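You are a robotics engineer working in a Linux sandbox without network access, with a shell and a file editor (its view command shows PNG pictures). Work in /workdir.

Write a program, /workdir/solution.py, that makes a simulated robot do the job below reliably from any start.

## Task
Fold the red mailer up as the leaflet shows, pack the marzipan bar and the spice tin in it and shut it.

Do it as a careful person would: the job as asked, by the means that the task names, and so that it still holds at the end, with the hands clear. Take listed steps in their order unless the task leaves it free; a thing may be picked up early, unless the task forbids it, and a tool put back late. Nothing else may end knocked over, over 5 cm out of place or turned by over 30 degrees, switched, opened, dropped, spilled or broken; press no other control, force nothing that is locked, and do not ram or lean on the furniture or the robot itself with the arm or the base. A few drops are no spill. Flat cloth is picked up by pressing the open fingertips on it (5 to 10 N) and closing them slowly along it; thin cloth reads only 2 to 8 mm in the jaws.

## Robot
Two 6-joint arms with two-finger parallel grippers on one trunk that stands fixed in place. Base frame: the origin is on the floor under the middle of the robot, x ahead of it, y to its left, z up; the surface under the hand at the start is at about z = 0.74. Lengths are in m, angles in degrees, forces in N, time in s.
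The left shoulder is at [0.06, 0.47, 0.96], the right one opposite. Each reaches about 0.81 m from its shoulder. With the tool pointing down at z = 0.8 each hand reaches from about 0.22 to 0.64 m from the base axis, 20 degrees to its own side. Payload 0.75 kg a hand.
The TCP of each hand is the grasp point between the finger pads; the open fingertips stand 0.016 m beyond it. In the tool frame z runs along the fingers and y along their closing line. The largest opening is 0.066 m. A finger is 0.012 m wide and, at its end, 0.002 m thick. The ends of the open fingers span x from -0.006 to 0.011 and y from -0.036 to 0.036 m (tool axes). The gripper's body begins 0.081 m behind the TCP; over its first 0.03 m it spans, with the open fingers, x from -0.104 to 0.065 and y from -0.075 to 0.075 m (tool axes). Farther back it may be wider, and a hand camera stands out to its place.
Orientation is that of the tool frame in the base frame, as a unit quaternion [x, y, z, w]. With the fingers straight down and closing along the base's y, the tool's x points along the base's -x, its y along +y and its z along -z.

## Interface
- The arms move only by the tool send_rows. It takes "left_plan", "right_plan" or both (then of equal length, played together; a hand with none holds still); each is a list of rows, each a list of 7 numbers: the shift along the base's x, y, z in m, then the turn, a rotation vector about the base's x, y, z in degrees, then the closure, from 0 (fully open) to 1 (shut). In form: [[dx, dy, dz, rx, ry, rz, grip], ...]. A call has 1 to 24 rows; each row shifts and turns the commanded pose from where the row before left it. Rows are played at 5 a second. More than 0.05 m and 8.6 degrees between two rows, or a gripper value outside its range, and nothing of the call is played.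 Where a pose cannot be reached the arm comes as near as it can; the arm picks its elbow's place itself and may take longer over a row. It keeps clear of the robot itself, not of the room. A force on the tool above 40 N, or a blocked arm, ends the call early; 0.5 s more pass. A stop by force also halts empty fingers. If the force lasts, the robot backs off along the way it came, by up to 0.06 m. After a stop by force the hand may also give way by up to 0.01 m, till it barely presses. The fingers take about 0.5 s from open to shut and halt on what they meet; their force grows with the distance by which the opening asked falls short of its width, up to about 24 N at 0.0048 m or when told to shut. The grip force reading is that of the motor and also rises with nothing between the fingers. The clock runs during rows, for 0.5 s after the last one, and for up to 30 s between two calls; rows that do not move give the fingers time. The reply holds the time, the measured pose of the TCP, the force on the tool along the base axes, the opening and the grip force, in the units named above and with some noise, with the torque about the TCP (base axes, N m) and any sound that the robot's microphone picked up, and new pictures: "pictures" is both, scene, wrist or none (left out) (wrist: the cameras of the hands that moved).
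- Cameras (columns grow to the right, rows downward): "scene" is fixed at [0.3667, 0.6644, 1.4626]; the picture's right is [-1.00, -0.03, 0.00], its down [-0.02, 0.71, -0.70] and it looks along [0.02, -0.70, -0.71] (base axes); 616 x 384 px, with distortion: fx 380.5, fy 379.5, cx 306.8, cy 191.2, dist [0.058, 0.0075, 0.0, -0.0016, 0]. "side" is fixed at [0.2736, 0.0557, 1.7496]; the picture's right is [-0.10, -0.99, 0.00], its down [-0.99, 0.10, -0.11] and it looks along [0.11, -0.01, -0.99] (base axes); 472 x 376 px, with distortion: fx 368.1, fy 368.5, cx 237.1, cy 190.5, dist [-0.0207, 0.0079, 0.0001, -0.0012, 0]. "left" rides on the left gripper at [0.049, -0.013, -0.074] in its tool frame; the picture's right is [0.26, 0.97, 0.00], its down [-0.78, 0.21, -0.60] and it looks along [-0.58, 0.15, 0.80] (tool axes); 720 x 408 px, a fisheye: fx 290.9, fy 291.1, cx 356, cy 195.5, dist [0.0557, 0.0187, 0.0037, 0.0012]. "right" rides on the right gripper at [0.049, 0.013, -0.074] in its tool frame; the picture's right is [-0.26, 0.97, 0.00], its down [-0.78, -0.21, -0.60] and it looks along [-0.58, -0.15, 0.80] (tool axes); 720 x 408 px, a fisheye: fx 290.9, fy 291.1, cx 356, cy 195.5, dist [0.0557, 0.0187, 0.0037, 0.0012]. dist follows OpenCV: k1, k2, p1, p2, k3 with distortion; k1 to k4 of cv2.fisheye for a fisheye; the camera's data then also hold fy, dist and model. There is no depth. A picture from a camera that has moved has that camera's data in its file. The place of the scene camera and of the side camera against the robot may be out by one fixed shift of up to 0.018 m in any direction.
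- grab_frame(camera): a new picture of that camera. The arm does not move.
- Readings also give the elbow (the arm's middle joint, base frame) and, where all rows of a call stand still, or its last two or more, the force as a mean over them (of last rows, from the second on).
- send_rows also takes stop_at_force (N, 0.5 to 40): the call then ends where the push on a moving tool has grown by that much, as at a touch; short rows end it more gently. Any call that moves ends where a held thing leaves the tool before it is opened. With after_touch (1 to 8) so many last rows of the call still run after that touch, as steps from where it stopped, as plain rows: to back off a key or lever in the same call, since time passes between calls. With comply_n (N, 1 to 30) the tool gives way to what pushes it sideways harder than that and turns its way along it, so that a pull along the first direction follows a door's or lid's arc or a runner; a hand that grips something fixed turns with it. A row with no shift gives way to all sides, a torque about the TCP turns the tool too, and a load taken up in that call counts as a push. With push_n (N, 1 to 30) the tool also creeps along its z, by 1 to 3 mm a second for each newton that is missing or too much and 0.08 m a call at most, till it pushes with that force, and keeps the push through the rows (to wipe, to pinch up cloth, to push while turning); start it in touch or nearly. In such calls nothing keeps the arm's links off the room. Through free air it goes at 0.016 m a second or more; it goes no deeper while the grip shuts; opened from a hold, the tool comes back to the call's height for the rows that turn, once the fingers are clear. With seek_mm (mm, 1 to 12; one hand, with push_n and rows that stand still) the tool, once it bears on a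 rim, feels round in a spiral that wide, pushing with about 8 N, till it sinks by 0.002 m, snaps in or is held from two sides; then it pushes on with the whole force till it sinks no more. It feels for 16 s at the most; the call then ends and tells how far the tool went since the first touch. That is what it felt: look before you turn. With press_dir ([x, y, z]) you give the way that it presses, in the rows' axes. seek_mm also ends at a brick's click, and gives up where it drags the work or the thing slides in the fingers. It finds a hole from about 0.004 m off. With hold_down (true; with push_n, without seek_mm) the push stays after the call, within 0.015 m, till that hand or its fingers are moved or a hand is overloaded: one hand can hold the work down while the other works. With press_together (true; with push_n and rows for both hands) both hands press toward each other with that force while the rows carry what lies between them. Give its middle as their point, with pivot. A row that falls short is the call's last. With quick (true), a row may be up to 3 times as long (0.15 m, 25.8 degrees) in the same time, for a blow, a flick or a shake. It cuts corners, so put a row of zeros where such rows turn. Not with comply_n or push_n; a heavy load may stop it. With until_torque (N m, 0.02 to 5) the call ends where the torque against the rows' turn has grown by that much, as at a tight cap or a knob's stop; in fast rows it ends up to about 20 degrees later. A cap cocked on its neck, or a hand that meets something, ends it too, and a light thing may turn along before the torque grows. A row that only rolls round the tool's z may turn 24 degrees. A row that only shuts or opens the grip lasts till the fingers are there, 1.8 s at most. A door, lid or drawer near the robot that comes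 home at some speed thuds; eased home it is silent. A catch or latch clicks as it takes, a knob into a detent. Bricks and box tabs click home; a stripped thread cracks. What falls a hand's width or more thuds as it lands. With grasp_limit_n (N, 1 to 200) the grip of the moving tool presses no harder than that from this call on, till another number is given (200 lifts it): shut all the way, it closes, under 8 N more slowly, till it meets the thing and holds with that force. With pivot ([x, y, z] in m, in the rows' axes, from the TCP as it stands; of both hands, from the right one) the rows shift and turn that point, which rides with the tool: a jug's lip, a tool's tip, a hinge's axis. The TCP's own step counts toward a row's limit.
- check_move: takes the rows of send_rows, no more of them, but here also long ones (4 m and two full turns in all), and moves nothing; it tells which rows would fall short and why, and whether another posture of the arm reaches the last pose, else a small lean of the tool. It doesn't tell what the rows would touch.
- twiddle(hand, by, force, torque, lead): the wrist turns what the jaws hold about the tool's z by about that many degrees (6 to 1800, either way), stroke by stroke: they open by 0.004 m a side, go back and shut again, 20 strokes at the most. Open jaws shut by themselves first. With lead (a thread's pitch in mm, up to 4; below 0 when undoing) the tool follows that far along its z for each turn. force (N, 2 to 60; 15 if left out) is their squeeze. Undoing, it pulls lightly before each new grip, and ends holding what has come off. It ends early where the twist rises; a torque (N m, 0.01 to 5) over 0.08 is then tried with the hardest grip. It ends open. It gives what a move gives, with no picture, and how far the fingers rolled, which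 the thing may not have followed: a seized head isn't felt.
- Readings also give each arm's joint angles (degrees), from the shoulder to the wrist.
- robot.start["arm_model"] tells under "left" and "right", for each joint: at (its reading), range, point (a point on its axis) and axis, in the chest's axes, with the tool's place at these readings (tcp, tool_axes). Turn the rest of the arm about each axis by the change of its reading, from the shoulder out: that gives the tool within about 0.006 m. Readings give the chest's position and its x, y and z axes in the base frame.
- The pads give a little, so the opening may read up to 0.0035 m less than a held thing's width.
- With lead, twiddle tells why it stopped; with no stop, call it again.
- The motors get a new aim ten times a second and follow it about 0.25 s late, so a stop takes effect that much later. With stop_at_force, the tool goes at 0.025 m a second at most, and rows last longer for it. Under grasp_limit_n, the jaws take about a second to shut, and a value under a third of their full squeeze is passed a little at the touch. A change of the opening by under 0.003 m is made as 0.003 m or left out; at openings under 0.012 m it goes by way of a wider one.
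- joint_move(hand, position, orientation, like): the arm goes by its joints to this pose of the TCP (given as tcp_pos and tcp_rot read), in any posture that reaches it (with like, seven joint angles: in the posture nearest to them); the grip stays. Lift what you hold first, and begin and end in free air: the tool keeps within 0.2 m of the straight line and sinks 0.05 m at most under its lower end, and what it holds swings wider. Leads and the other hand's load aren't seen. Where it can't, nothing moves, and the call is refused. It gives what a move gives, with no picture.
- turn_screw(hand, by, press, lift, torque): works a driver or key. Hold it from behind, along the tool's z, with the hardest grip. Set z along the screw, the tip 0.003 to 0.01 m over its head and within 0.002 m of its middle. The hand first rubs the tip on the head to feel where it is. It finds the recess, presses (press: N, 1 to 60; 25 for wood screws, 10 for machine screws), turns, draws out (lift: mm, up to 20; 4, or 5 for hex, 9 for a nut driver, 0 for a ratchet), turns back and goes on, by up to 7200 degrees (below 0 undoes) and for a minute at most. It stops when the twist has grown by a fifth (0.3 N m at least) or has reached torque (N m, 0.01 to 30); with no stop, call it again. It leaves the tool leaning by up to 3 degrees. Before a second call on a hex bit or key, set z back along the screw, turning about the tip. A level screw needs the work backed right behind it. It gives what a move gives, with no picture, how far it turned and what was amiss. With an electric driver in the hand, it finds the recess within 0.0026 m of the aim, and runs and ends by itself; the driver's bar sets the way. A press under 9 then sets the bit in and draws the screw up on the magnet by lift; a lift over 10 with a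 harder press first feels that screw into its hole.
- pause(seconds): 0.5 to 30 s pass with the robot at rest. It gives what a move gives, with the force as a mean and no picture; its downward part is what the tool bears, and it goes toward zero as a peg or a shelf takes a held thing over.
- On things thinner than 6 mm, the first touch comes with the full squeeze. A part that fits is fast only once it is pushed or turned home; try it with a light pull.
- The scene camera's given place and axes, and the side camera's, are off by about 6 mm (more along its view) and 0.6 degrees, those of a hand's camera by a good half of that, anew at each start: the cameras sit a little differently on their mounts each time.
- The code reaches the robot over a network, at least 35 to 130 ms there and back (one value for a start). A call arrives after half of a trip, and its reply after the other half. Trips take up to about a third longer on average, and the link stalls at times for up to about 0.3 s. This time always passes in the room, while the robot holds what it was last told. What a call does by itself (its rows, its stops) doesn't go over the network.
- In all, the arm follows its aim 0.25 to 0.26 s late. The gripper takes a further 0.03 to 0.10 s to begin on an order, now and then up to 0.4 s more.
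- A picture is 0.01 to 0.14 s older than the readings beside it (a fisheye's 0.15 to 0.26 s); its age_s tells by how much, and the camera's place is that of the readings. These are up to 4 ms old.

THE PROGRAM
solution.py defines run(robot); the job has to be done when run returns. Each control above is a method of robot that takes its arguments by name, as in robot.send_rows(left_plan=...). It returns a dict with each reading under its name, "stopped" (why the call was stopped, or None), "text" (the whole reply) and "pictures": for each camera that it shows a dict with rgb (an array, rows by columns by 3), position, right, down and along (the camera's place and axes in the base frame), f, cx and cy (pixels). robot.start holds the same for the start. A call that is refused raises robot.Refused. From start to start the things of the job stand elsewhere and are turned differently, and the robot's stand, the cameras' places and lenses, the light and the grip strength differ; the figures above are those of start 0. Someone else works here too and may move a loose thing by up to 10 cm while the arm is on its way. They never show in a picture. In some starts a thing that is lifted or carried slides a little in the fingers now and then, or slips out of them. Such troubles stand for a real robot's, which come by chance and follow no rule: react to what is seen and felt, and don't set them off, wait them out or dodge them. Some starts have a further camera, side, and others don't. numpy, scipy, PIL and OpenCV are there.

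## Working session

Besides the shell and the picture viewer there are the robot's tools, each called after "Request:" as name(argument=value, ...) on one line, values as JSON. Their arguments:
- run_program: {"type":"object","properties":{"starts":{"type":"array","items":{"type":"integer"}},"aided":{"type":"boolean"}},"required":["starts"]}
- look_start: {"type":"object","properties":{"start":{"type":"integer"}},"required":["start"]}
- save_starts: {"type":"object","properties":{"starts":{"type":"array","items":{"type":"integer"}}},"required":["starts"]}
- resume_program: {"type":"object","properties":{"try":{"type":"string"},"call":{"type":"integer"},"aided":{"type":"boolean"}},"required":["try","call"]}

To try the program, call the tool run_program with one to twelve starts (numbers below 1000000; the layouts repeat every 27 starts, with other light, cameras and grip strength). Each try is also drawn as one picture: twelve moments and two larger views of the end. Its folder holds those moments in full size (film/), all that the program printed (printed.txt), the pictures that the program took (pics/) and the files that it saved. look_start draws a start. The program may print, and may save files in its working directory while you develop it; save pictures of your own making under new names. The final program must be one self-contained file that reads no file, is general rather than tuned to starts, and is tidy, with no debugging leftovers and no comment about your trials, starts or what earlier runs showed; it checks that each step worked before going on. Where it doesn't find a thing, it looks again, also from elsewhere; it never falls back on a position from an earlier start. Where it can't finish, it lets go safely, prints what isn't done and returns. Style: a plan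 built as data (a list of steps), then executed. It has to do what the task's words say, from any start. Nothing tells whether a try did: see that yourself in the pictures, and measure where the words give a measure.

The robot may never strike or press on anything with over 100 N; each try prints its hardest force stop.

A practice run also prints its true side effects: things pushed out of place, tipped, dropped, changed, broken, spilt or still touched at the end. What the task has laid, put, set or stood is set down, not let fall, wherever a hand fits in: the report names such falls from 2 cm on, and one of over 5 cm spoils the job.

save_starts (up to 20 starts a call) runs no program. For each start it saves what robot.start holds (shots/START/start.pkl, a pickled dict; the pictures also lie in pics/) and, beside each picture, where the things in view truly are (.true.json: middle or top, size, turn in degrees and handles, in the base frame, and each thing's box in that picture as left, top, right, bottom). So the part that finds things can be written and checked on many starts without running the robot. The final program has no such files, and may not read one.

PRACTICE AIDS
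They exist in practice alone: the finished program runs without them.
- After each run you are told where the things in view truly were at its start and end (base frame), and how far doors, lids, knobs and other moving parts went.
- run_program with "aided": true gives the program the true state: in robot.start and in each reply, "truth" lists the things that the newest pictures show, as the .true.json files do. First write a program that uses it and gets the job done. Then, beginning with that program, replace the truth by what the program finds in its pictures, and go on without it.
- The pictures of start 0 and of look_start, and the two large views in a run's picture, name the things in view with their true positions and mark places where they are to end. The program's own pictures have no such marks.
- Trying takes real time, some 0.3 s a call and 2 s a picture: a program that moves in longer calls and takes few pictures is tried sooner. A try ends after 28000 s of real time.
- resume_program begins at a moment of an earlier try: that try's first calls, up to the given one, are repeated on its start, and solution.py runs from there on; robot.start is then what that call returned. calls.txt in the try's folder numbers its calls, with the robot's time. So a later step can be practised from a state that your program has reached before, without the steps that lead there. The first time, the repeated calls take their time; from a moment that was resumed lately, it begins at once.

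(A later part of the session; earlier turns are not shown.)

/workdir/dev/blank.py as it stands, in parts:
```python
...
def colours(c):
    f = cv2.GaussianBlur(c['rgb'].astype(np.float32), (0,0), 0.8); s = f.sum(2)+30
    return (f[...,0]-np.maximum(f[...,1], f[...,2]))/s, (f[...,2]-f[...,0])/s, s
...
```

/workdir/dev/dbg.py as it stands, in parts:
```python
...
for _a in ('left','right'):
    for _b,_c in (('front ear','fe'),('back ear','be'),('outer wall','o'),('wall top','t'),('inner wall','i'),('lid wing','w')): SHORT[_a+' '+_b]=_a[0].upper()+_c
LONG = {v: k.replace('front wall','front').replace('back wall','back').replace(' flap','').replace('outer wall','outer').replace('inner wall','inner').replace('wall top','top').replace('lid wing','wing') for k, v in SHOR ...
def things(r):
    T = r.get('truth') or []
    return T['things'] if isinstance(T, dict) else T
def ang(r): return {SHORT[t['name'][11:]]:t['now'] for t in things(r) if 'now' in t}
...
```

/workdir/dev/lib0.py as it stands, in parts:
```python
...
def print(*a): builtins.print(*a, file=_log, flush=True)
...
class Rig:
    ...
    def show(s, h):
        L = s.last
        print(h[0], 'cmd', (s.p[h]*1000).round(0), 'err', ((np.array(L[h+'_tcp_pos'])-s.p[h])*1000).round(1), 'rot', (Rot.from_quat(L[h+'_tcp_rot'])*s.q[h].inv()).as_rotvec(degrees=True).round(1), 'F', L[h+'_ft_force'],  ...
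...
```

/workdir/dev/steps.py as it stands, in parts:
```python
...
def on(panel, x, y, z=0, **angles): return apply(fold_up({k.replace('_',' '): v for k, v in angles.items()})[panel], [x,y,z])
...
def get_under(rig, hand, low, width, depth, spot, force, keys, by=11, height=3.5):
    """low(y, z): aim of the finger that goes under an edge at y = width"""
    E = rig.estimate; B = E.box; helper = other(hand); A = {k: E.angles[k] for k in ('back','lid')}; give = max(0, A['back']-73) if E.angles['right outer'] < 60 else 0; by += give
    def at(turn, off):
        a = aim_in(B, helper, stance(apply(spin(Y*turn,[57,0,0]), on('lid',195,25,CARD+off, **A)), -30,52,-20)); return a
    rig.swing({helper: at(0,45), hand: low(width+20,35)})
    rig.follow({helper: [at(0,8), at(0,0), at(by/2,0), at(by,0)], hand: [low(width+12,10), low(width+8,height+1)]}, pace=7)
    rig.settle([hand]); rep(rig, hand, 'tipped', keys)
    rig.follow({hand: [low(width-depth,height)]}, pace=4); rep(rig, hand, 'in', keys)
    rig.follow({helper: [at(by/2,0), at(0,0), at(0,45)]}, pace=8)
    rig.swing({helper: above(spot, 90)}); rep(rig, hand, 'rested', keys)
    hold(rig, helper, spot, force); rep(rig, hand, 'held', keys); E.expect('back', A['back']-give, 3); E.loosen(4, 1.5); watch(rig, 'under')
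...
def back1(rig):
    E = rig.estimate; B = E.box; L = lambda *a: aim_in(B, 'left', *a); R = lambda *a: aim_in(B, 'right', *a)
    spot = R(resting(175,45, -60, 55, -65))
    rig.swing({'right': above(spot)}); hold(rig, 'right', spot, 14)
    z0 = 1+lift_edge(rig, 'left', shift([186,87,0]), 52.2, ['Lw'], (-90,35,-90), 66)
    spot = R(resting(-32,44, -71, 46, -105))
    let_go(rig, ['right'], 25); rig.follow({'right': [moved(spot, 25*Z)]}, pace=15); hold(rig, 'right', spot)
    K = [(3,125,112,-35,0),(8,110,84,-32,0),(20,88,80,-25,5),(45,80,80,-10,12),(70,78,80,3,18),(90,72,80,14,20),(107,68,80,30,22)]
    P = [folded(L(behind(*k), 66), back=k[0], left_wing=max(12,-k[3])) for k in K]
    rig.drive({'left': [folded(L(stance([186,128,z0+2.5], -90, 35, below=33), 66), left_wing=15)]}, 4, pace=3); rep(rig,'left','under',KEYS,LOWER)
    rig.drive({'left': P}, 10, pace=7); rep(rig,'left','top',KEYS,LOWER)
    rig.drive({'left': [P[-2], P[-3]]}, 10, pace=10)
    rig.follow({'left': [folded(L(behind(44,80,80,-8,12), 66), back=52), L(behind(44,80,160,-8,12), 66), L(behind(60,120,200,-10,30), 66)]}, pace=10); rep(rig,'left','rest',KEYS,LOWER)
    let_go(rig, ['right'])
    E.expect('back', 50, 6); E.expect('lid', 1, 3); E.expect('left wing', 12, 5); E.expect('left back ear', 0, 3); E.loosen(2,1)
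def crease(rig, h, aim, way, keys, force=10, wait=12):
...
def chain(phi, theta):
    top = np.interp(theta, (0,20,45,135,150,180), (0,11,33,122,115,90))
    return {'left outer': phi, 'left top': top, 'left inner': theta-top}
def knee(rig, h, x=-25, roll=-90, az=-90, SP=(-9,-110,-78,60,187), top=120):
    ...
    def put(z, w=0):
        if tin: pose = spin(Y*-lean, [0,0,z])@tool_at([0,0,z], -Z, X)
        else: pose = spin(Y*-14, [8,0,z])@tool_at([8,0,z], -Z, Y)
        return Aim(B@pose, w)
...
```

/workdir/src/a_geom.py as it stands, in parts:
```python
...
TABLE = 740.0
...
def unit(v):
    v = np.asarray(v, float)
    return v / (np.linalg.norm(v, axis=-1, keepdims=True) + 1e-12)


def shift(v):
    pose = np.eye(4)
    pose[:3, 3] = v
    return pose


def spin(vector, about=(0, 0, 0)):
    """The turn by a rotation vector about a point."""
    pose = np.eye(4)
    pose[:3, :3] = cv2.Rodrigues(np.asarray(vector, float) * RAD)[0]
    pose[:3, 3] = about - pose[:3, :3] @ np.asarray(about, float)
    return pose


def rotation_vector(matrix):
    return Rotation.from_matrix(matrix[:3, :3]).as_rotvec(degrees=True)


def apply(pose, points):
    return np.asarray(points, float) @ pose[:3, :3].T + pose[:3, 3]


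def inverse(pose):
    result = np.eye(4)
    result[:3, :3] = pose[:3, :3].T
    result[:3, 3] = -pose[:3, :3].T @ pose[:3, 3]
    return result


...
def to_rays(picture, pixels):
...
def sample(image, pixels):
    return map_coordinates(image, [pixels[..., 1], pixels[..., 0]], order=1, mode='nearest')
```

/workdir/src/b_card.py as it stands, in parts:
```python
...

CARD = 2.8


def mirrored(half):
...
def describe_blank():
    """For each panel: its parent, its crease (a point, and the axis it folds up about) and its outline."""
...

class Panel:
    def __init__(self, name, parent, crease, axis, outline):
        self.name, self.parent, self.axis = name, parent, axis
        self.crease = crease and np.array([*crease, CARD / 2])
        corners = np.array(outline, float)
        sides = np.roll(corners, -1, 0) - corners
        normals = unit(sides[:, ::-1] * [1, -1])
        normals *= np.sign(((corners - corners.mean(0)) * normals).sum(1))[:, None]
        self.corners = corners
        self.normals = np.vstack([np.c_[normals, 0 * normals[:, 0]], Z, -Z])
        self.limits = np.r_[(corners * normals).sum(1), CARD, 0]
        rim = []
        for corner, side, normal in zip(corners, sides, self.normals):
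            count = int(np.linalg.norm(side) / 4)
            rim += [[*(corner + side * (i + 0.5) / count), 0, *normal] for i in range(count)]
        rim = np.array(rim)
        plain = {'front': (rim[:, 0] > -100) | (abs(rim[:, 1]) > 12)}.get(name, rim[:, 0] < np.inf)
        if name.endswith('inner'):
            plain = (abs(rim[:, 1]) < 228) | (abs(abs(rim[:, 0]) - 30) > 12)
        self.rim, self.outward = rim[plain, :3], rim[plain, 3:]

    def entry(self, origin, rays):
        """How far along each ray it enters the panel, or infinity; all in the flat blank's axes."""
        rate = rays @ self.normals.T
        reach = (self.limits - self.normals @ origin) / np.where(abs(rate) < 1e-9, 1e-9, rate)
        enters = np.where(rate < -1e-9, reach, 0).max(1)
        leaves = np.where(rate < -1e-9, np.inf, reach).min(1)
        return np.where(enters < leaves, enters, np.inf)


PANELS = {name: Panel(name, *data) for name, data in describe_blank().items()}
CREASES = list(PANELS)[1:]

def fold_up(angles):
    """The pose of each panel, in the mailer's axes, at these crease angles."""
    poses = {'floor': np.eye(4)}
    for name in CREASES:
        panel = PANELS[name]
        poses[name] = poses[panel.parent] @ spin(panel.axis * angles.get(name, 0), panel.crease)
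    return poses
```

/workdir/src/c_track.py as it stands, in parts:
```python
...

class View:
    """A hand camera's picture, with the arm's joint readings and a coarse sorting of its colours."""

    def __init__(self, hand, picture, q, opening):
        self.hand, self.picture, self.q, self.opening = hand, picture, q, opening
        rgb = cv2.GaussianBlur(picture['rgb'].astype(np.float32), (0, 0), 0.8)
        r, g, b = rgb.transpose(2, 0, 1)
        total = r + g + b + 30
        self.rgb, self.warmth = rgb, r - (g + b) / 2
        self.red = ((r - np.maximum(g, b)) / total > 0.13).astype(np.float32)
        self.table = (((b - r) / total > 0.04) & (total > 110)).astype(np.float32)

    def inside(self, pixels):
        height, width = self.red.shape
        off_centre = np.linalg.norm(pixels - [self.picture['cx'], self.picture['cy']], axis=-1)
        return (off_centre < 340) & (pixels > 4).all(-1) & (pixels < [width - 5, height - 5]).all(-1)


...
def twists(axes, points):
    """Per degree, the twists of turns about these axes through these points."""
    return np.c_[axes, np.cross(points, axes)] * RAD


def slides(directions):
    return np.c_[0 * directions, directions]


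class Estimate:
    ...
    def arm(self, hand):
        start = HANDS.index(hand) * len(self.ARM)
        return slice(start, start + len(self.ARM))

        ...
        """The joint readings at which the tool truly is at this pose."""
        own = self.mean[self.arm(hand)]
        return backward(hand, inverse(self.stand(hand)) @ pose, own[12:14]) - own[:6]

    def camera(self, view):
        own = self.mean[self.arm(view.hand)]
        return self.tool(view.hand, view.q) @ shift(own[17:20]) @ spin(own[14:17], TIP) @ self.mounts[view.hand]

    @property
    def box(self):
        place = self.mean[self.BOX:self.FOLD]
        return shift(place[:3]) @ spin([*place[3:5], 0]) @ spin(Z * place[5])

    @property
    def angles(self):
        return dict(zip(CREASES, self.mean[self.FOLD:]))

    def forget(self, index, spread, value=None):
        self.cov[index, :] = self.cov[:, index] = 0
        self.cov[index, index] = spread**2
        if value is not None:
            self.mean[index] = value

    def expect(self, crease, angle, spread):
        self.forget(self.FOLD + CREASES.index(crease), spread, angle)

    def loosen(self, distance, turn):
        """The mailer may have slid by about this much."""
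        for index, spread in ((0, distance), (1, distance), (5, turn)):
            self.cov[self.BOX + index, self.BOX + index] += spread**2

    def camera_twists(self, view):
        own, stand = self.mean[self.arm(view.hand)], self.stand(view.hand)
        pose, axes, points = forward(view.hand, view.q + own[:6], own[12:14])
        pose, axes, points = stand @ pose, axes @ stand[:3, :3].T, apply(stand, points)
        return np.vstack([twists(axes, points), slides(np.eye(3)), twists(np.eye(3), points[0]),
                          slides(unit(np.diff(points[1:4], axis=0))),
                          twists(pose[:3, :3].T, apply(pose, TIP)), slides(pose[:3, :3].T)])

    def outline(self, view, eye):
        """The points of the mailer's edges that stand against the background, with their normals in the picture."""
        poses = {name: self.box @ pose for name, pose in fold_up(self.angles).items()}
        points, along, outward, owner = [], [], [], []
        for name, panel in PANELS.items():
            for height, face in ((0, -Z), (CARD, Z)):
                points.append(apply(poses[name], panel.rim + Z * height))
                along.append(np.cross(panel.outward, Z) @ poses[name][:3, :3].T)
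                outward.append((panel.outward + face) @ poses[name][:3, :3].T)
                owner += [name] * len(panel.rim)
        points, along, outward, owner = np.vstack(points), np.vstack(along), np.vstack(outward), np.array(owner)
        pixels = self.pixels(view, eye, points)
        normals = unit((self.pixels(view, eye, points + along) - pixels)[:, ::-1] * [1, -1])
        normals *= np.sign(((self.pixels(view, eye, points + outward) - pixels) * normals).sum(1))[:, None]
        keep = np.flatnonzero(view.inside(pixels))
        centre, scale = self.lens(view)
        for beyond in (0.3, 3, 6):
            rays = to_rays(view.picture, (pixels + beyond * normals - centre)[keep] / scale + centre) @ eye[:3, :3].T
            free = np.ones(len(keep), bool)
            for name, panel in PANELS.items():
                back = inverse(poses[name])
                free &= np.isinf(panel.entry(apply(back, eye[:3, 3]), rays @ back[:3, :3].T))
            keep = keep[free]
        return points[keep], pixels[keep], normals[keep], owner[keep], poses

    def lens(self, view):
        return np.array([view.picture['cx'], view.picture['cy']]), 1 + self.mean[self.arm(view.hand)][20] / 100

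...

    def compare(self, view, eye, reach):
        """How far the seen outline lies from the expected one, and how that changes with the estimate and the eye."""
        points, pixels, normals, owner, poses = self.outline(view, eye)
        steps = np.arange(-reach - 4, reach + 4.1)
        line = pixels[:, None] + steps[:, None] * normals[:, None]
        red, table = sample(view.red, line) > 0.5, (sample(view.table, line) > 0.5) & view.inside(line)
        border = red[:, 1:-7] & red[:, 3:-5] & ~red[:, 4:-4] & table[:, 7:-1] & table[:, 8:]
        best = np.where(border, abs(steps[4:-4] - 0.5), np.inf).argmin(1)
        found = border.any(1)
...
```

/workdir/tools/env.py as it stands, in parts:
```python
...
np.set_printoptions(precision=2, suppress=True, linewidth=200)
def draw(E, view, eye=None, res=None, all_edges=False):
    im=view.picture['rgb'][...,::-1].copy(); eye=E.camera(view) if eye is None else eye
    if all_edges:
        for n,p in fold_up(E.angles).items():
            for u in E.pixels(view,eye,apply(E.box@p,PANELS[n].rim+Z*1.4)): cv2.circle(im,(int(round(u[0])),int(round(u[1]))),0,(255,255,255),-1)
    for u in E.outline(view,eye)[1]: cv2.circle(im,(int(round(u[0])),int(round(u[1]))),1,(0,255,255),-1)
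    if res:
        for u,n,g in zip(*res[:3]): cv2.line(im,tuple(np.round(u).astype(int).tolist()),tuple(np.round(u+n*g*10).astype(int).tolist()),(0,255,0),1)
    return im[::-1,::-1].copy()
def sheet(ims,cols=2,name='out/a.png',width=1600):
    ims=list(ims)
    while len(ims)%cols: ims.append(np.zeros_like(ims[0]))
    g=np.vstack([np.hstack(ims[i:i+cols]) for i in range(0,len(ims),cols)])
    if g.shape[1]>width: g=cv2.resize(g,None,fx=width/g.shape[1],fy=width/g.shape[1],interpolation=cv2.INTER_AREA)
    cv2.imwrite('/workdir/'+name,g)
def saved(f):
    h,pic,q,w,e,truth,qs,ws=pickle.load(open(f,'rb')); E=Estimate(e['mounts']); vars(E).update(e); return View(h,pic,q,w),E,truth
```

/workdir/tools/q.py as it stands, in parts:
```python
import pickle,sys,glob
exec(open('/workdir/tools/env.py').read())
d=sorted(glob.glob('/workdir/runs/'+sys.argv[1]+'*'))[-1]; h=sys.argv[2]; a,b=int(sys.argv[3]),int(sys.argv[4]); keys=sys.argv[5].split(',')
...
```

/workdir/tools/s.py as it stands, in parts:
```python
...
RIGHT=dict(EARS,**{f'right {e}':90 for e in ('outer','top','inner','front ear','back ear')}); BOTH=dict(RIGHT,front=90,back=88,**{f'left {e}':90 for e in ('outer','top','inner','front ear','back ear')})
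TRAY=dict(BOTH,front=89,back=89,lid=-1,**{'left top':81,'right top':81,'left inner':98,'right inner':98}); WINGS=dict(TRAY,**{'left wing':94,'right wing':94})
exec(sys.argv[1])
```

```bash
cd /workdir && cp -r src backup/src_ctx7 && cp dev/steps.py backup/steps_ctx7.py && python3 - <<'EOF'
import re
p='src/b_card.py'; s=open(p).read()
old=s[s.index("class Panel:"):s.index("    def entry(")]
new='''def points_along(corners, spacing, offset=0.0):
    """Points along a polygon's sides, and the side that each lies on."""
    counts = np.maximum(np.linalg.norm(np.roll(corners, -1, 0) - corners, axis=1) // spacing, 1).astype(int)
    side = np.repeat(np.arange(len(corners)), counts)
    share = np.concatenate([(np.arange(count) + offset) / count for count in counts])[:, None]
    return corners[side] + share * (np.roll(corners, -1, 0) - corners)[side], side


class Panel:
    """A flat convex piece of the blank."""

    def __init__(self, name, parent, crease, axis, outline):
        self.parent, self.axis = parent, axis
        self.crease = crease and np.array([*crease, CARD / 2])
        self.corners = corners = np.array(outline, float)
        normals = unit((np.roll(corners, -1, 0) - corners)[:, ::-1] * [1, -1])
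        normals *= np.sign(((corners - corners.mean(0)) * normals).sum(1))[:, None]
        self.normals = np.vstack([np.c_[normals, 0 * normals[:, 0]], Z, -Z])
        self.limits = np.r_[(corners * normals).sum(1), CARD, 0]
        middle = np.c_[corners, np.full(len(corners), CARD / 2)]
        self.shape = points_along(middle, 20)[0]
        rim, side = points_along(middle, 4, 0.5)
        notch = (name == 'front') & (rim[:, 0] < -119) & (abs(rim[:, 1]) < 12)
        tabs = (abs(rim[:, 1]) > 228) & (abs(abs(rim[:, 0]) - 30) < 12)
        self.rim, self.outward = rim[~notch & ~tabs], self.normals[side[~notch & ~tabs]]
        self.cut = None

    def holds(self, points):
        return (points @ self.normals.T < self.limits).all(1)

'''
s=s.replace(old,new)
s=s.replace('''PANELS = {name: Panel(name, *data) for name, data in describe_blank().items()}
''','''def make_panels():
    """The panels, each knowing which points of its rim are cut and which lie on a crease."""
    panels = {name: Panel(name, *data) for name, data in describe_blank().items()}
    for panel in panels.values():
        panel.cut = ~np.any([next_one.holds(panel.rim + panel.outward) for next_one in panels.values()], 0)
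    return panels


PANELS = make_panels()
''')
s+='''

def carried_by(crease):
    """The panels that move when this crease bends."""
    return [crease] + [name for child in CREASES if PANELS[child].parent == crease for name in carried_by(child)]


def rolled(side, outer, knee):
    """The crease angles of a side, by that of its outer wall and the bend from there to its inner wall."""
    top = np.interp(knee, (0, 20, 45, 135, 150, 180), (0, 11, 33, 122, 115, 90))
    return {side + ' outer': outer, side + ' top': top, side + ' inner': knee - top}


def states_of(crease):
    """The angles that a crease may stand at; an outer wall stands for its whole side."""
    if crease.endswith('outer'):
        return [rolled(crease.split()[0], outer, knee) for outer in range(0, 97, 6) for knee in range(0, 181, 12)]
    least, most, step = {'front': (0, 106, 3), 'back': (0, 102, 2), 'lid': (-8, 100, 2), 'tuck': (-5, 115, 5),
                         'ear': (-24, 128, 4), 'wing': (-4, 128, 4)}[crease.split()[-1]]
    return [{crease: angle} for angle in range(least, most, step)]
'''
open(p,'w').write(s)

p='src/c_track.py'; s=open(p).read()
old=s[s.index("class View:"):s.index("    def inside(")]
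new='''TABLE_TINT = np.array([100, 122, 138]) / 120
COARSE = 3  # searches work on pictures this much smaller


class View:
    """A hand camera's picture, with the arm's joint readings and a sorting of its colours."""

    def __init__(self, hand, picture, q, opening):
        self.hand, self.picture, self.q, self.opening = hand, picture, q, opening
        rgb = cv2.GaussianBlur(picture['rgb'].astype(np.float32), (0, 0), 0.8)
        tint = rgb / (rgb.mean(2, keepdims=True) + 1)
        bluish = (tint[..., 1] - tint[..., 0] > 0.07) & (tint[..., 2] - tint[..., 0] > 0.06) & (rgb.mean(2) > 70)
        if bluish.sum() > 5000:
            rgb *= (TABLE_TINT / np.median(tint[bluish], 0)).astype(np.float32)
        total = rgb.sum(2) + 30
        r, g, b = rgb.transpose(2, 0, 1) / total
        self.rgb, self.warmth = rgb, (r - (g + b) / 2) * total
        self.red = (r - g > 0.14) & (g - b < 0.09)
        self.table = (b - r > 0.045) & (g - r > 0.02) & (g - b < 0.02) & (total > 110)
        self.green = (g - np.maximum(r, b) > 0.05) & (total > 70)
        self.cream = (r - b > 0.035) & (g - b > 0.02) & (r - g > -0.01) & ~self.red & (total > 230)
        self.ground = self.table | (total > 500) & (rgb.min(2) > 0.8 * rgb.max(2))
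        beige = (g - b - 0.13 * np.clip(r - g, 0, None)).clip(0) * total * (r > g)
        self.cuts = cv2.morphologyEx(beige, cv2.MORPH_TOPHAT, np.ones((13, 13))) / 20
        self.near_cuts = cv2.GaussianBlur(cv2.dilate(self.cuts - 0.4, np.ones((5, 5))).clip(0, 1), (0, 0), 2)

    def evidence(self, pro, contra):
        """A small picture: 1 where a thing's colour shows, -1 where something else does, 0 where it may be hidden."""
        return cv2.resize(pro - (contra & ~pro).astype(np.float32), None, fx=1 / COARSE, fy=1 / COARSE,
                          interpolation=cv2.INTER_AREA)

'''
s=s.replace("\n\n"+old,"\n"+new)
old=s[s.index("    def outline("):s.index("    def lens(")]
s=s.replace(old,'')
old=s[s.index("    def compare("):]
new='''    def placed(self):
        return {name: self.box @ pose for name, pose in fold_up(self.angles).items()}

    def edges(self, view, eye):
        """The points of the panels' rims that are in view: their places, pixels, normals in the picture and panels,
        whether each stands against the background, and how wide the card's cut face shows there."""
        poses, parts = self.placed(), []
        for name, panel in PANELS.items():
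            pose, sight = poses[name], unit(apply(inverse(poses[name]), eye[:3, 3]) - panel.rim)
            facing, face = (sight * panel.outward).sum(1), np.sign(sight[:, 2:]) * Z
            level = np.where(facing > 0, -1.0 * ~panel.cut, 1)[:, None] * face
            parts.append((apply(pose, panel.rim + level * CARD / 2), np.cross(panel.outward, Z) @ pose[:3, :3].T,
                          (panel.outward - np.sign(facing)[:, None] * face) @ pose[:3, :3].T,
                          np.full(len(facing), name), facing * panel.cut * CARD))
        points, along, outward, owner, band = map(np.concatenate, zip(*parts))
        pixels = self.pixels(view, eye, points)
        normals = unit((self.pixels(view, eye, points + along) - pixels)[:, ::-1] * [1, -1])
        normals *= np.sign(((self.pixels(view, eye, points + outward) - pixels) * normals).sum(1))[:, None]
        centre, scale = self.lens(view)
        distance = np.linalg.norm(points - eye[:3, 3], axis=1)
        band = band.clip(0) * view.picture['f'] / distance
        probes = pixels + np.array([0 * band, band / 2 + 2, band / 2 + 5])[..., None] * normals
        rays = to_rays(view.picture, (probes - centre) / scale + centre).reshape(-1, 3) @ eye[:3, :3].T
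        hits = np.min([panel.entry(apply(inverse(poses[name]), eye[:3, 3]), rays @ poses[name][:3, :3])
                       for name, panel in PANELS.items()], 0).reshape(3, -1)
        keep = view.inside(pixels) & (hits[0] > distance - 4)
        return [a[keep] for a in (points, pixels, normals, owner, np.isinf(hits[1:]).all(0), band)]

    def compare(self, view, eye, reach):
        """How far the seen edges lie from the expected ones, and how that changes with the estimate and the eye."""
        points, pixels, normals, owner, free, band = self.edges(view, eye)
        gap = np.r_[outline_gaps(view, pixels, normals, reach), cut_gaps(view, pixels, normals, min(reach, 8))]
        found = np.r_[free, (band > 2) & (reach < 15)] & np.isfinite(gap)
        bias = (np.arange(len(gap)) < len(free))[found]
        points, pixels, normals, owner = (np.concatenate([a, a])[found] for a in (points, pixels, normals, owner))
        slope = np.stack([((self.pixels(view, eye, points + e * 0.1) - pixels) * normals).sum(1) * 10
                          for e in np.eye(3)], 1)
        wrench, poses = np.c_[np.cross(points, slope), slope], self.placed()
        rates = np.zeros((len(points), len(self.mean)))
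        rates[:, self.arm(view.hand)] = np.c_[-wrench @ self.camera_twists(view).T,
                                              ((pixels - self.lens(view)[0]) * normals).sum(1) / 100, bias]
        rates[:, self.BOX:self.FOLD] = wrench @ np.vstack([slides(np.eye(3)), twists(np.eye(3), self.box[:3, 3])]).T
        for index, crease in enumerate(CREASES, self.FOLD):
            panel, pose = PANELS[crease], poses[crease]
            twist = twists(pose[None, :3, :3] @ panel.axis, apply(pose, panel.crease))[0]
            rates[:, index] = wrench @ twist * np.isin(owner, carried_by(crease))
        wobble = -wrench @ np.vstack([slides(np.eye(3)), twists(np.eye(3), eye[:3, 3])]).T
        return gap[found] - bias * self.mean[self.arm(view.hand)][21], np.c_[rates, wobble]

    def update(self, views, reaches=(12, 8, 6, 4, 3, 3), eyes=None, wobble=(0.4, 0.15)):
        """Fits the estimate to the edges in these pictures; eyes are first guesses of the cameras' poses."""
        size = len(self.mean)
        prior = np.r_[self.mean, np.zeros(6 * len(views))]
        state = prior.copy()
        for i, (view, eye) in enumerate(zip(views, eyes or ())):
            known = self.camera(view)
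            state[size + 6 * i:size + 6 * i + 6] = *(eye - known)[:3, 3], *rotation_vector(eye @ inverse(known))
        certainty = np.diag(np.r_[np.zeros(size), np.tile(np.repeat(wobble, 3), len(views))**-2.0])
        certainty[:size, :size] = np.linalg.inv(self.cov)
        for reach in reaches:
            normal, pull = certainty.copy(), certainty @ (prior - state)
            for i, view in enumerate(views):
                own, eye = np.r_[size + 6 * i:size + 6 * i + 6], self.camera(view)
                eye = shift(state[own[:3]]) @ spin(state[own[3:]], eye[:3, 3]) @ eye
                (gap, rates), columns = self.compare(view, eye, reach), np.r_[:size, own]
                weight = 1 / (1 + (gap / (reach / 3))**2)**2 / (1.5 + reach / 3)**2
                normal[np.ix_(columns, columns)] += rates.T @ (rates * weight[:, None])
                pull[columns] += rates.T @ (gap * weight)
            state += np.linalg.solve(normal, pull)
            self.mean = state[:size].copy()
        self.cov = np.linalg.inv(normal)[:size, :size]

    def agreement(self, views, margin=4):
        """How many points of the expected outline these pictures bear out, and how many they gainsay."""
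        borne = gainsaid = 0
        for view in views:
            _, pixels, normals, _, free, band = self.edges(view, self.camera(view))
            inner, outer = (pixels + way * (band / 2 + margin)[:, None] * normals for way in (-1, 1))
            borne += (free & shows(view.red, inner) & shows(view.ground, outer)).sum()
            gainsaid += (free & (shows(view.ground, inner) | shows(view.red, outer))).sum()
        return borne, gainsaid


def shows(mask, pixels):
    return sample(mask.astype(np.float32), pixels) > 0.5


def outline_gaps(view, pixels, normals, reach):
    """How far along each normal the red gives way to the background."""
    steps = np.arange(-reach - 4, reach + 4.1)
    line = pixels[:, None] + steps[:, None] * normals[:, None]
    red, ground = shows(view.red, line), shows(view.ground, line) & view.inside(line)
    border = red[:, 1:-7] & red[:, 3:-5] & ~red[:, 4:-4] & ground[:, 7:-1] & ground[:, 8:]
    best = np.where(border, abs(steps[4:-4] - 0.5), np.inf).argmin(1)
    near = steps[4:-4][best, None] - 0.5 + np.linspace(-3, 3, 13)
    drop = -np.diff(sample(view.warmth, pixels[:, None] + near[..., None] * normals[:, None]), axis=1)
    weight = np.clip(drop, 0, None)**2 + 1e-6
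    return np.where(border.any(1), (weight * (near[:, 1:] + near[:, :-1]) / 2).sum(1) / weight.sum(1), np.nan)


def cut_gaps(view, pixels, normals, reach):
    """How far along each normal the pale stripe of a cut face lies."""
    steps = np.arange(-reach - 3, reach + 3.1)
    line, along = pixels[:, None] + steps[:, None] * normals[:, None], normals[:, None, ::-1] * [1, -1]
    stripe = np.mean([sample(view.cuts, line + aside * along) for aside in (-3, -1.5, 0, 1.5, 3)], 0)
    best = 3 + (stripe * np.exp(-(steps / reach)**2 / 2))[:, 3:-3].argmax(1)[:, None] + np.arange(-3, 4)
    weight = np.take_along_axis(stripe, best, 1)**2 + 1e-9
    return np.where(weight[:, 3] > 0.3, (weight * steps[best]).sum(1) / weight.sum(1), np.nan)
'''
s=s.replace(old,new)
open(p,'w').write(s)
EOF
mv src/d_rig.py src/e_rig.py; mv src/e_work.py src/f_work.py
cat > src/d_find.py <<'EOF'


# ---------------------------------------------------------------- finding

def standing(x, y, yaw, height=0.0):
    return shift([x, y, TABLE + height]) @ spin(Z * yaw)


def climb(score, start, steps):
    """The best place (x, y, yaw) near the start, and its score."""
    place, best = np.array(start, float), score(start)
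    ways = np.stack(np.meshgrid(*[(-1, 0, 1)] * 3), -1).reshape(-1, 3)
    ways = ways[np.isin(abs(ways).sum(1), (1, 2))] * [1, 1, 0.5]
    for step in steps:
        for _ in range(6):
            scores = [score(place + step * way) for way in ways]
            if max(scores) <= best:
                break
            place, best = place + step * ways[np.argmax(scores)], max(scores)
    return place, best


class Canvas:
    """Draws shapes as a camera would see them, to weigh them against what it does see."""

    def __init__(self, estimate, view, pro, contra):
        self.estimate, self.view, self.eye = estimate, view, estimate.camera(view)
        self.evidence = view.evidence(pro, contra)

    def pixels(self, points):
        return self.estimate.pixels(self.view, self.eye, points)

    def cover(self, shapes, convex=False):
        mask = np.zeros(self.evidence.shape, np.uint8)
        corners = np.int32(((self.pixels(np.vstack(shapes)) + 0.5) / COARSE - 0.5) * 16)
        for polygon in np.split(corners, np.cumsum([len(shape) for shape in shapes[:-1]], dtype=int)):
            cv2.fillPoly(mask, [cv2.convexHull(polygon) if convex else polygon], 1, shift=4)
        return mask > 0

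    def weigh(self, shapes, convex=False):
        return self.evidence[self.cover(shapes, convex)].sum()


def card_canvases(estimate, views):
    return [Canvas(estimate, view, view.red, view.ground) for view in views]


def best_place(estimate, canvases, starts, steps):
    """Where the mailer, folded as it is thought to be, best covers the red in the pictures."""
    shapes = [apply(pose, PANELS[name].shape) for name, pose in fold_up(estimate.angles).items()]

    def score(place):
        pose = standing(*place)
        return sum(canvas.weigh([apply(pose, shape) for shape in shapes]) for canvas in canvases)

    return max((climb(score, start, steps) for start in starts), key=lambda found: found[1])[0]


def best_state(estimate, canvases, crease):
    """The angle of one crease that best covers the red, and lays the cut edges on their pale stripes."""
    moving, known, box = carried_by(crease), estimate.angles, estimate.box
    others = [apply(pose, PANELS[name].shape) for name, pose in estimate.placed().items() if name not in moving]
    uncovered = [canvas.evidence * ~canvas.cover(others) for canvas in canvases]

    def score(state):
        poses = fold_up({**known, **state})
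        shapes = [apply(box @ poses[name], PANELS[name].shape) for name in moving]
        cuts = np.vstack([apply(box @ poses[name], PANELS[name].rim[PANELS[name].cut]) for name in moving])
        total = -min(0.6 * max(abs(angle - known[name]) for name, angle in state.items()), 25)
        for canvas, evidence in zip(canvases, uncovered):
            pixels = canvas.pixels(cuts)
            total += evidence[canvas.cover(shapes)].sum()
            total += 6 * sample(canvas.view.near_cuts, pixels[canvas.view.inside(pixels)]).sum()
        return total

    states = states_of(crease)
    return max([{name: known[name] for name in states[0]}] + states, key=score)


def follow_mailer(estimate, views, creases, steps=(16, 8, 4, 2)):
    """Fits the mailer's place and these creases, which may stand anyhow, to the pictures; tells whether it fits."""
    canvases = card_canvases(estimate, views)
    for own_steps in (steps, (2,)):
        estimate.put(best_place(estimate, canvases, [estimate.place], own_steps), 4, 2)
        for crease in creases:
            for name, angle in best_state(estimate, canvases, crease).items():
                estimate.expect(name, angle, 4)
    estimate.update(views)
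    borne, gainsaid = estimate.agreement(views)
    return borne > 30 and gainsaid < 0.15 * borne
EOF
python3 - <<'EOF'
p='/workdir/src/c_track.py'; s=open(p).read()
s=s.replace('''    @property
    def angles(self):''','''    @property
    def place(self):
        return self.mean[self.BOX + np.array([0, 1, 5])]

    @property
    def angles(self):''')
old=s[s.index("    def loosen("):s.index("    def camera_twists(")]
s=s.replace(old,'''    def put(self, place, distance, turn):
        """The mailer stands at this x, y and yaw, within about this much."""
        for index, value, spread in zip((0, 1, 5), place, (distance, distance, turn)):
            self.forget(self.BOX + index, spread, value)

    def loosen(self, turn):
        """The creases that have been bent may have given by about this much."""
        bent = self.FOLD + np.flatnonzero(abs(self.mean[self.FOLD:]) > 3)
        self.cov[bent, bent] += turn**2

''')
open(p,'w').write(s)
p='/workdir/tools/env.py'; s=open(p).read()
old=s[s.index("def draw("):s.index("def sheet(")]
s=s.replace(old,'''def draw(E, view, eye=None):
    im=view.picture['rgb'][...,::-1].copy(); eye=E.camera(view) if eye is None else eye
    P,U,N,O,free,band=E.edges(view,eye)
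    for u,f,b in zip(U,free,band): cv2.circle(im,(int(round(u[0])),int(round(u[1]))),1,(0,255,255) if f else (0,255,0) if b>2 else (255,255,255),-1)
    return im[::-1,::-1].copy()
''')
s+='''
import os; _cwd=os.getcwd(); os.chdir('/tmp'); exec(open('/workdir/dev/dbg.py').read().split('class Spy')[0]); os.chdir(_cwd)
def true_place(T):
    m=[t for t in things({'truth':T}) if t['name']=='red mailer']
    return np.array([m[0]['centre'][0]*1000,m[0]['centre'][1]*1000,m[0]['yaw']+90]) if m else None
def true_angles(T): return {LONG[k]:v for k,v in ang({'truth':T}).items()}
BRIEF={v:k for k,v in LONG.items()}
'''
open(p,'w').write(s)
EOF
cat > tools/t1.py <<'EOF'
exec(open('/workdir/tools/env.py').read())
EARS_=lambda s:[s+' front ear',s+' back ear']
CASES=[('015_start5','021_A',[]),('015_start24','022_A',[]),('021_start5','058_half',['back','left wing']),('021_start5','072_B',[]),('037_start5','135_back',['back']),('038_start5','177_walls',['front','back']),('038_start5','188_C',[]),
('039_start5','233_earsright',['front','back']+EARS_('right')),('039_start5','267_earsleft',['front','back']+EARS_('left')),('039_start5','304_kneeright',['right outer','front','back']),('046_start5','351_right',['right outer','front','back']),('046_start5','390_kneeleft',['left outer']),
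('046_start5','429_left',['left outer']),('046_start5','475_packed',[]),('047_start5','498_wingleft',['lid','left wing']),('047_start5','521_wingright',['lid','right wing']),('047_start5','570_shut',['lid','tuck']),('042_start5','428_seated',['left outer','right outer']),('031_start5','282_right',['right outer','front','back']),('022_start5','200_earsright',['front','back']+EARS_('right')),('022_start5','153_walls',['front','back'])]
rng=np.random.default_rng(int(sys.argv[1])); jump=float(sys.argv[2]); ims=[]
for r,t,cr in CASES:
    V=[]
    for h in 'lr': v,E,T=saved(f'/workdir/runs/{r}/view_{t}{h}.pkl'); V.append(v)
    E.put(E.place+rng.normal(size=3)*[jump,jump,jump/5],4,2); E.loosen(3)
    if len(sys.argv)>3:
        for c in cr:
            for k,a in rng.choice(states_of(c)).items(): E.expect(k,a,3)
    t0=time.time(); ok=follow_mailer(E,V,cr); A=true_angles(T); tp=true_place(T)
    print(t.ljust(14),ok,*E.agreement(V),'%.1fs'%(time.time()-t0),E.place-tp,*['%s %.0f/%.0f'%(BRIEF[k],E.angles[k],a) for k,a in A.items() if abs(a-E.angles[k])>2.5])
    ims+=[draw(E,v) for v in V]
pickle.dump(ims,open('/tmp/ims.pkl','wb'))
EOF
python3 tools/t1.py 0 5
```

```text
021_A          True 218 4 0.4s [0.2 -0.1 -0.8]
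022_A          True 208 4 0.4s [-2.8 5.9 0.5]
058_half       True 175 4 0.6s [-0.0 -1.3 -0.6] Lw 12/15
072_B          True 175 6 0.4s [-0.7 -2.6 -0.0]
135_back       True 163 8 0.5s [-0.7 -2.4 -0.1] Rbe -0/-13 Lbe -0/-13
177_walls      True 162 0 0.5s [-1.3 -2.6 -0.6]
188_C          True 162 0 0.4s [-0.9 -1.4 -0.0]
233_earsright  True 233 5 0.7s [-1.2 -0.6 -0.2] Rfe 104/98 Rbe 103/96
267_earsleft   True 235 5 0.6s [-0.9 -1.0 -0.3] Lfe 105/102 Lbe 100/97
304_kneeright  True 217 7 0.9s [-0.8 -1.4 0.4] Ri 12/1 Rfe 93/79 Rt 60/64 Ro 12/15
351_right      True 306 2 0.9s [-1.8 -0.2 -0.2] Rt 48/81 Rfe 79/90 Ro 94/90 Ri 13/98
390_kneeleft   True 282 1 0.8s [-0.9 0.2 -0.2] Li 11/1 Lfe 95/82 Lt 59/63
429_left       True 302 1 0.8s [-1.1 -0.4 0.3] Lt 48/81 Lfe 83/90 Lo 94/90 Li 12/98 Rbe 96/90 Lbe 97/90
475_packed     True 309 2 0.4s [-0.7 -1.4 -0.6]
498_wingleft   True 318 0 0.5s [-1.0 -1.5 -0.2] Lw 97/94 Lt 81/95 Li 98/86
521_wingright  True 342 0 0.5s [-1.1 -0.9 -0.0] Rw 97/94 Rt 81/95 Ri 98/85
570_shut       True 416 27 0.6s [-0.4 -0.6 -0.7]
428_seated     True 316 2 1.1s [-1.0 0.5 -0.3] Li 14/60 Lt 96/55
282_right      True 148 0 0.8s [-0.7 -1.3 -0.4] Ri 12/2 Rt 60/69 Rfe 92/88
200_earsright  True 162 5 0.6s [-1.0 -2.5 -0.7] Rfe -21/0 Rbe -2/-4
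153_walls      True 173 4 0.6s [0.2 -1.9 -0.5]
```

```bash
cd /workdir && python3 - <<'EOF'
p='src/b_card.py'; s=open(p).read()
old=s[s.index("    def holds("):s.index("def make_panels")]
s=s.replace(old,'''    def holds(self, points):
        return (points @ self.normals.T < self.limits).all(1)


''')
s=s.replace('''        self.normals = np.vstack([np.c_[normals, 0 * normals[:, 0]], Z, -Z])
        self.limits = np.r_[(corners * normals).sum(1), CARD, 0]
''','''        self.normals = np.resize(np.vstack([np.c_[normals, 0 * normals[:, 0]], Z, -Z]), (MOST_FACES, 3))
        self.limits = np.resize(np.r_[(corners * normals).sum(1), CARD, 0], MOST_FACES)
''')
s=s.replace("CARD = 2.8\n","CARD = 2.8\nMOST_FACES = 14\n")
s=s.replace('''def carried_by(''','''def solids(poses):
    """The outward normals of the faces of the panels at these poses, and how far out along them the faces lie."""
    normals = np.array([PANELS[name].normals @ pose[:3, :3].T for name, pose in poses.items()])
    return normals, np.array([PANELS[name].limits + own @ pose[:3, 3] for own, (name, pose) in zip(normals, poses.items())])


def first_hit(poses, origin, rays):
    """How far along each ray it meets the first panel, or infinity."""
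    normals, limits = solids(poses)
    rate = normals @ rays.T
    reach = (limits - normals @ origin)[..., None] / np.where(abs(rate) < 1e-9, 1e-9, rate)
    enters, leaves = np.where(rate < -1e-9, reach, 0).max(1), np.where(rate < -1e-9, np.inf, reach).min(1)
    return np.where(enters < leaves, enters, np.inf).min(0)


def carried_by(''')
open(p,'w').write(s)
p='src/c_track.py'; s=open(p).read()
old=s[s.index("        hits = np.min("):s.index("        keep = view.inside(pixels) & (hits")]
s=s.replace(old,"        hits = first_hit(poses, eye[:3, 3], rays).reshape(3, -1)\n")
s=s.replace('''    def placed(self):
        return {name: self.box @ pose for name, pose in fold_up(self.angles).items()}
''','''    def placed(self, changed=()):
        box = self.box
        return {name: box @ pose for name, pose in fold_up({**self.angles, **dict(changed)}).items()}
''')
open(p,'w').write(s)
p='src/d_find.py'; s=open(p).read()
old=s[s.index("def best_state("):s.index("def follow_mailer")]
s=s.replace(old,'''def best_state(estimate, canvases, crease):
    """The angle of one crease that best covers the red, and lays the cut faces on their pale stripes."""
    moving, known = carried_by(crease), estimate.angles
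    others = [apply(pose, PANELS[name].shape) for name, pose in estimate.placed().items() if name not in moving]
    uncovered = [canvas.evidence * ~canvas.cover(others) for canvas in canvases]

    def score(state):
        poses = estimate.placed(state)
        shapes = [apply(poses[name], PANELS[name].shape) for name in moving]
        total = -min(0.6 * max(abs(angle - known[name]) for name, angle in state.items()), 25)
        return total + sum(evidence[canvas.cover(shapes)].sum() + canvas.stripes(poses, moving)
                           for canvas, evidence in zip(canvases, uncovered))

    states = states_of(crease)
    return max([{name: known[name] for name in states[0]}] + states, key=score)


''')
s=s.replace('''        return self.evidence[self.cover(shapes, convex)].sum()
''','''        return self.evidence[self.cover(shapes, convex)].sum()

    def stripes(self, poses, names):
        """How well the picture bears out those cut faces of these panels that it ought to show."""
        points = np.vstack([apply(poses[name], PANELS[name].rim[PANELS[name].cut]) for name in names])
        outward = np.vstack([PANELS[name].outward[PANELS[name].cut] @ poses[name][:3, :3].T for name in names])
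        rays, pixels = points - self.eye[:3, 3], self.pixels(points)
        shown = self.view.inside(pixels) & ((unit(rays) * outward).sum(1) < -0.3)
        shown[shown] = first_hit(poses, self.eye[:3, 3], rays[shown]) > 0.98
        return sample(self.view.stripe_evidence, pixels[shown]).sum()
''')
open(p,'w').write(s)
p='src/c_track.py'; s=open(p).read()
old=s[s.index("        self.near_cuts ="):s.index("    def evidence(")]
s=s.replace(old,'''        near_cuts = cv2.GaussianBlur(cv2.dilate(self.cuts - 0.4, np.ones((5, 5))).clip(0, 1), (0, 0), 2)
        self.stripe_evidence = 8 * near_cuts - 3 * (self.red | self.ground)

''')
open(p,'w').write(s)
EOF
python3 tools/t1.py 0 5 | cut -c1-120 & python3 tools/t1.py 1 50 r > /tmp/o2.txt; wait; echo; cut -c1-120 /tmp/o2.txt
```

```text
021_A          True 218 4 0.4s [0.2 -0.1 -0.8]
022_A          True 208 4 0.4s [-2.8 5.9 0.5]
058_half       True 177 4 0.6s [-0.0 -1.2 -0.6] Lw 12/15
072_B          True 175 6 0.4s [-0.7 -2.6 -0.0]
135_back       True 163 8 0.5s [-0.7 -2.4 -0.1] Rbe -0/-13 Lbe -0/-13
177_walls      True 162 0 0.6s [-1.3 -2.6 -0.6]
188_C          True 162 0 0.4s [-0.9 -1.4 -0.0]
233_earsright  True 233 5 0.8s [-1.2 -0.6 -0.2] Rfe 104/98 Rbe 103/96
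267_earsleft   True 239 5 0.7s [-0.9 -1.1 -0.3] Lfe 105/102 Lbe 100/97
304_kneeright  True 217 7 1.2s [0.2 -1.0 0.8] Ri 12/1 Rfe 92/79 Rt 26/64 Ro 35/15 Lbe 100/97
351_right      True 288 2 1.3s [-1.2 -0.3 -0.1] Rfe 79/90 Lfe 103/100
390_kneeleft   True 282 1 0.9s [-0.9 0.2 -0.2] Li 11/1 Lfe 95/82 Lt 59/63
429_left       True 282 1 0.9s [-0.8 -0.5 0.2] Lfe 83/90 Rbe 96/90 Lbe 97/90
475_packed     True 309 2 0.4s [-0.7 -1.4 -0.6]
498_wingleft   True 318 0 0.6s [-1.1 -1.5 -0.2] Lt 81/95 Li 98/86
521_wingright  True 342 0 0.6s [-1.1 -0.9 -0.0] Rt 81/95 Ri 98/85
570_shut       True 415 0 0.7s [-0.7 -0.8 -0.6]
428_seated     True 316 2 1.7s [-1.0 0.5 -0.3] Li 14/60 Lt 96/55
282_right      True 148 0 1.1s [-0.7 -1.3 -0.4] Ri 12/2 Rt 60/69 Rfe 92/88
200_earsright  True 162 5 0.8s [-1.0 -2.5 -0.7] Rfe -21/0 Rbe -2/-4
153_walls      True 173 3 0.6s [-0.4 -1.9 -0.5]

021_A          True 218 4 0.5s [0.4 -0.2 -0.8]
022_A          True 208 4 0.5s [-3.3 5.1 0.4]
058_half       True 176 4 0.6s [0.2 -1.1 -0.6]
072_B          True 175 6 0.4s [-0.8 -2.4 -0.0]
135_back       True 162 8 0.6s [-0.2 -2.0 -0.1] Rbe 0/-13 Lbe -0/-13
177_walls      True 158 1 0.7s [-1.0 -2.8 -0.6] Rbe -13/-10
188_C          True 161 0 0.4s [-0.8 -1.6 -0.0]
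233_earsright  False 4 207 1.0s [-8.7 -16.0 -77.6] Rfe 124/98 Rbe 112/96
267_earsleft   True 240 6 0.9s [-0.6 -0.5 -0.3] Rfe 100/98 Lfe 105/102 Lbe 101/97
304_kneeright  True 214 7 1.1s [-1.4 -1.7 0.3] Ri 12/1 Rfe 93/79 Rt 60/64 Ro 12/15
351_right      False 75 130 1.2s [22.3 3.3 6.5] Rt 7/81 Rfe 79/90 Ro 72/90 Ri 5/98
390_kneeleft   True 283 1 0.9s [-0.9 0.2 -0.1] Li 11/1 Lfe 95/82 Lt 59/63
429_left       False 70 148 0.9s [15.3 -8.3 -11.2] Lt 60/81 Lfe 82/90 Lo 60/90 Li 12/98 Rbe 96/90 Lbe 97/90
475_packed     True 308 2 0.4s [-0.7 -1.5 -0.6]
498_wingleft   False 102 184 0.6s [41.8 0.9 35.5] Lw 12/94 Lt 81/95 Li 98/86 lid 98/-1
521_wingright  False 66 266 0.7s [38.3 -2.9 -8.9] Rw 116/94 Rt 81/95 Ri 98/85
570_shut       True 414 0 0.8s [-0.8 -0.8 -0.6]
428_seated     True 320 2 1.5s [-1.0 0.4 -0.3] Li 14/60 Lt 96/55 Rt 119/70 Ri 13/107
282_right      True 150 1 1.2s [-1.4 -2.1 -0.4] Ri 16/2 Rt 51/69 Rfe 92/88 Ro 7/0
200_earsright  True 162 5 0.8s [-0.9 -3.0 -0.7] Rfe -24/0
153_walls      True 173 4 0.6s [-0.2 -2.1 -0.5]
```

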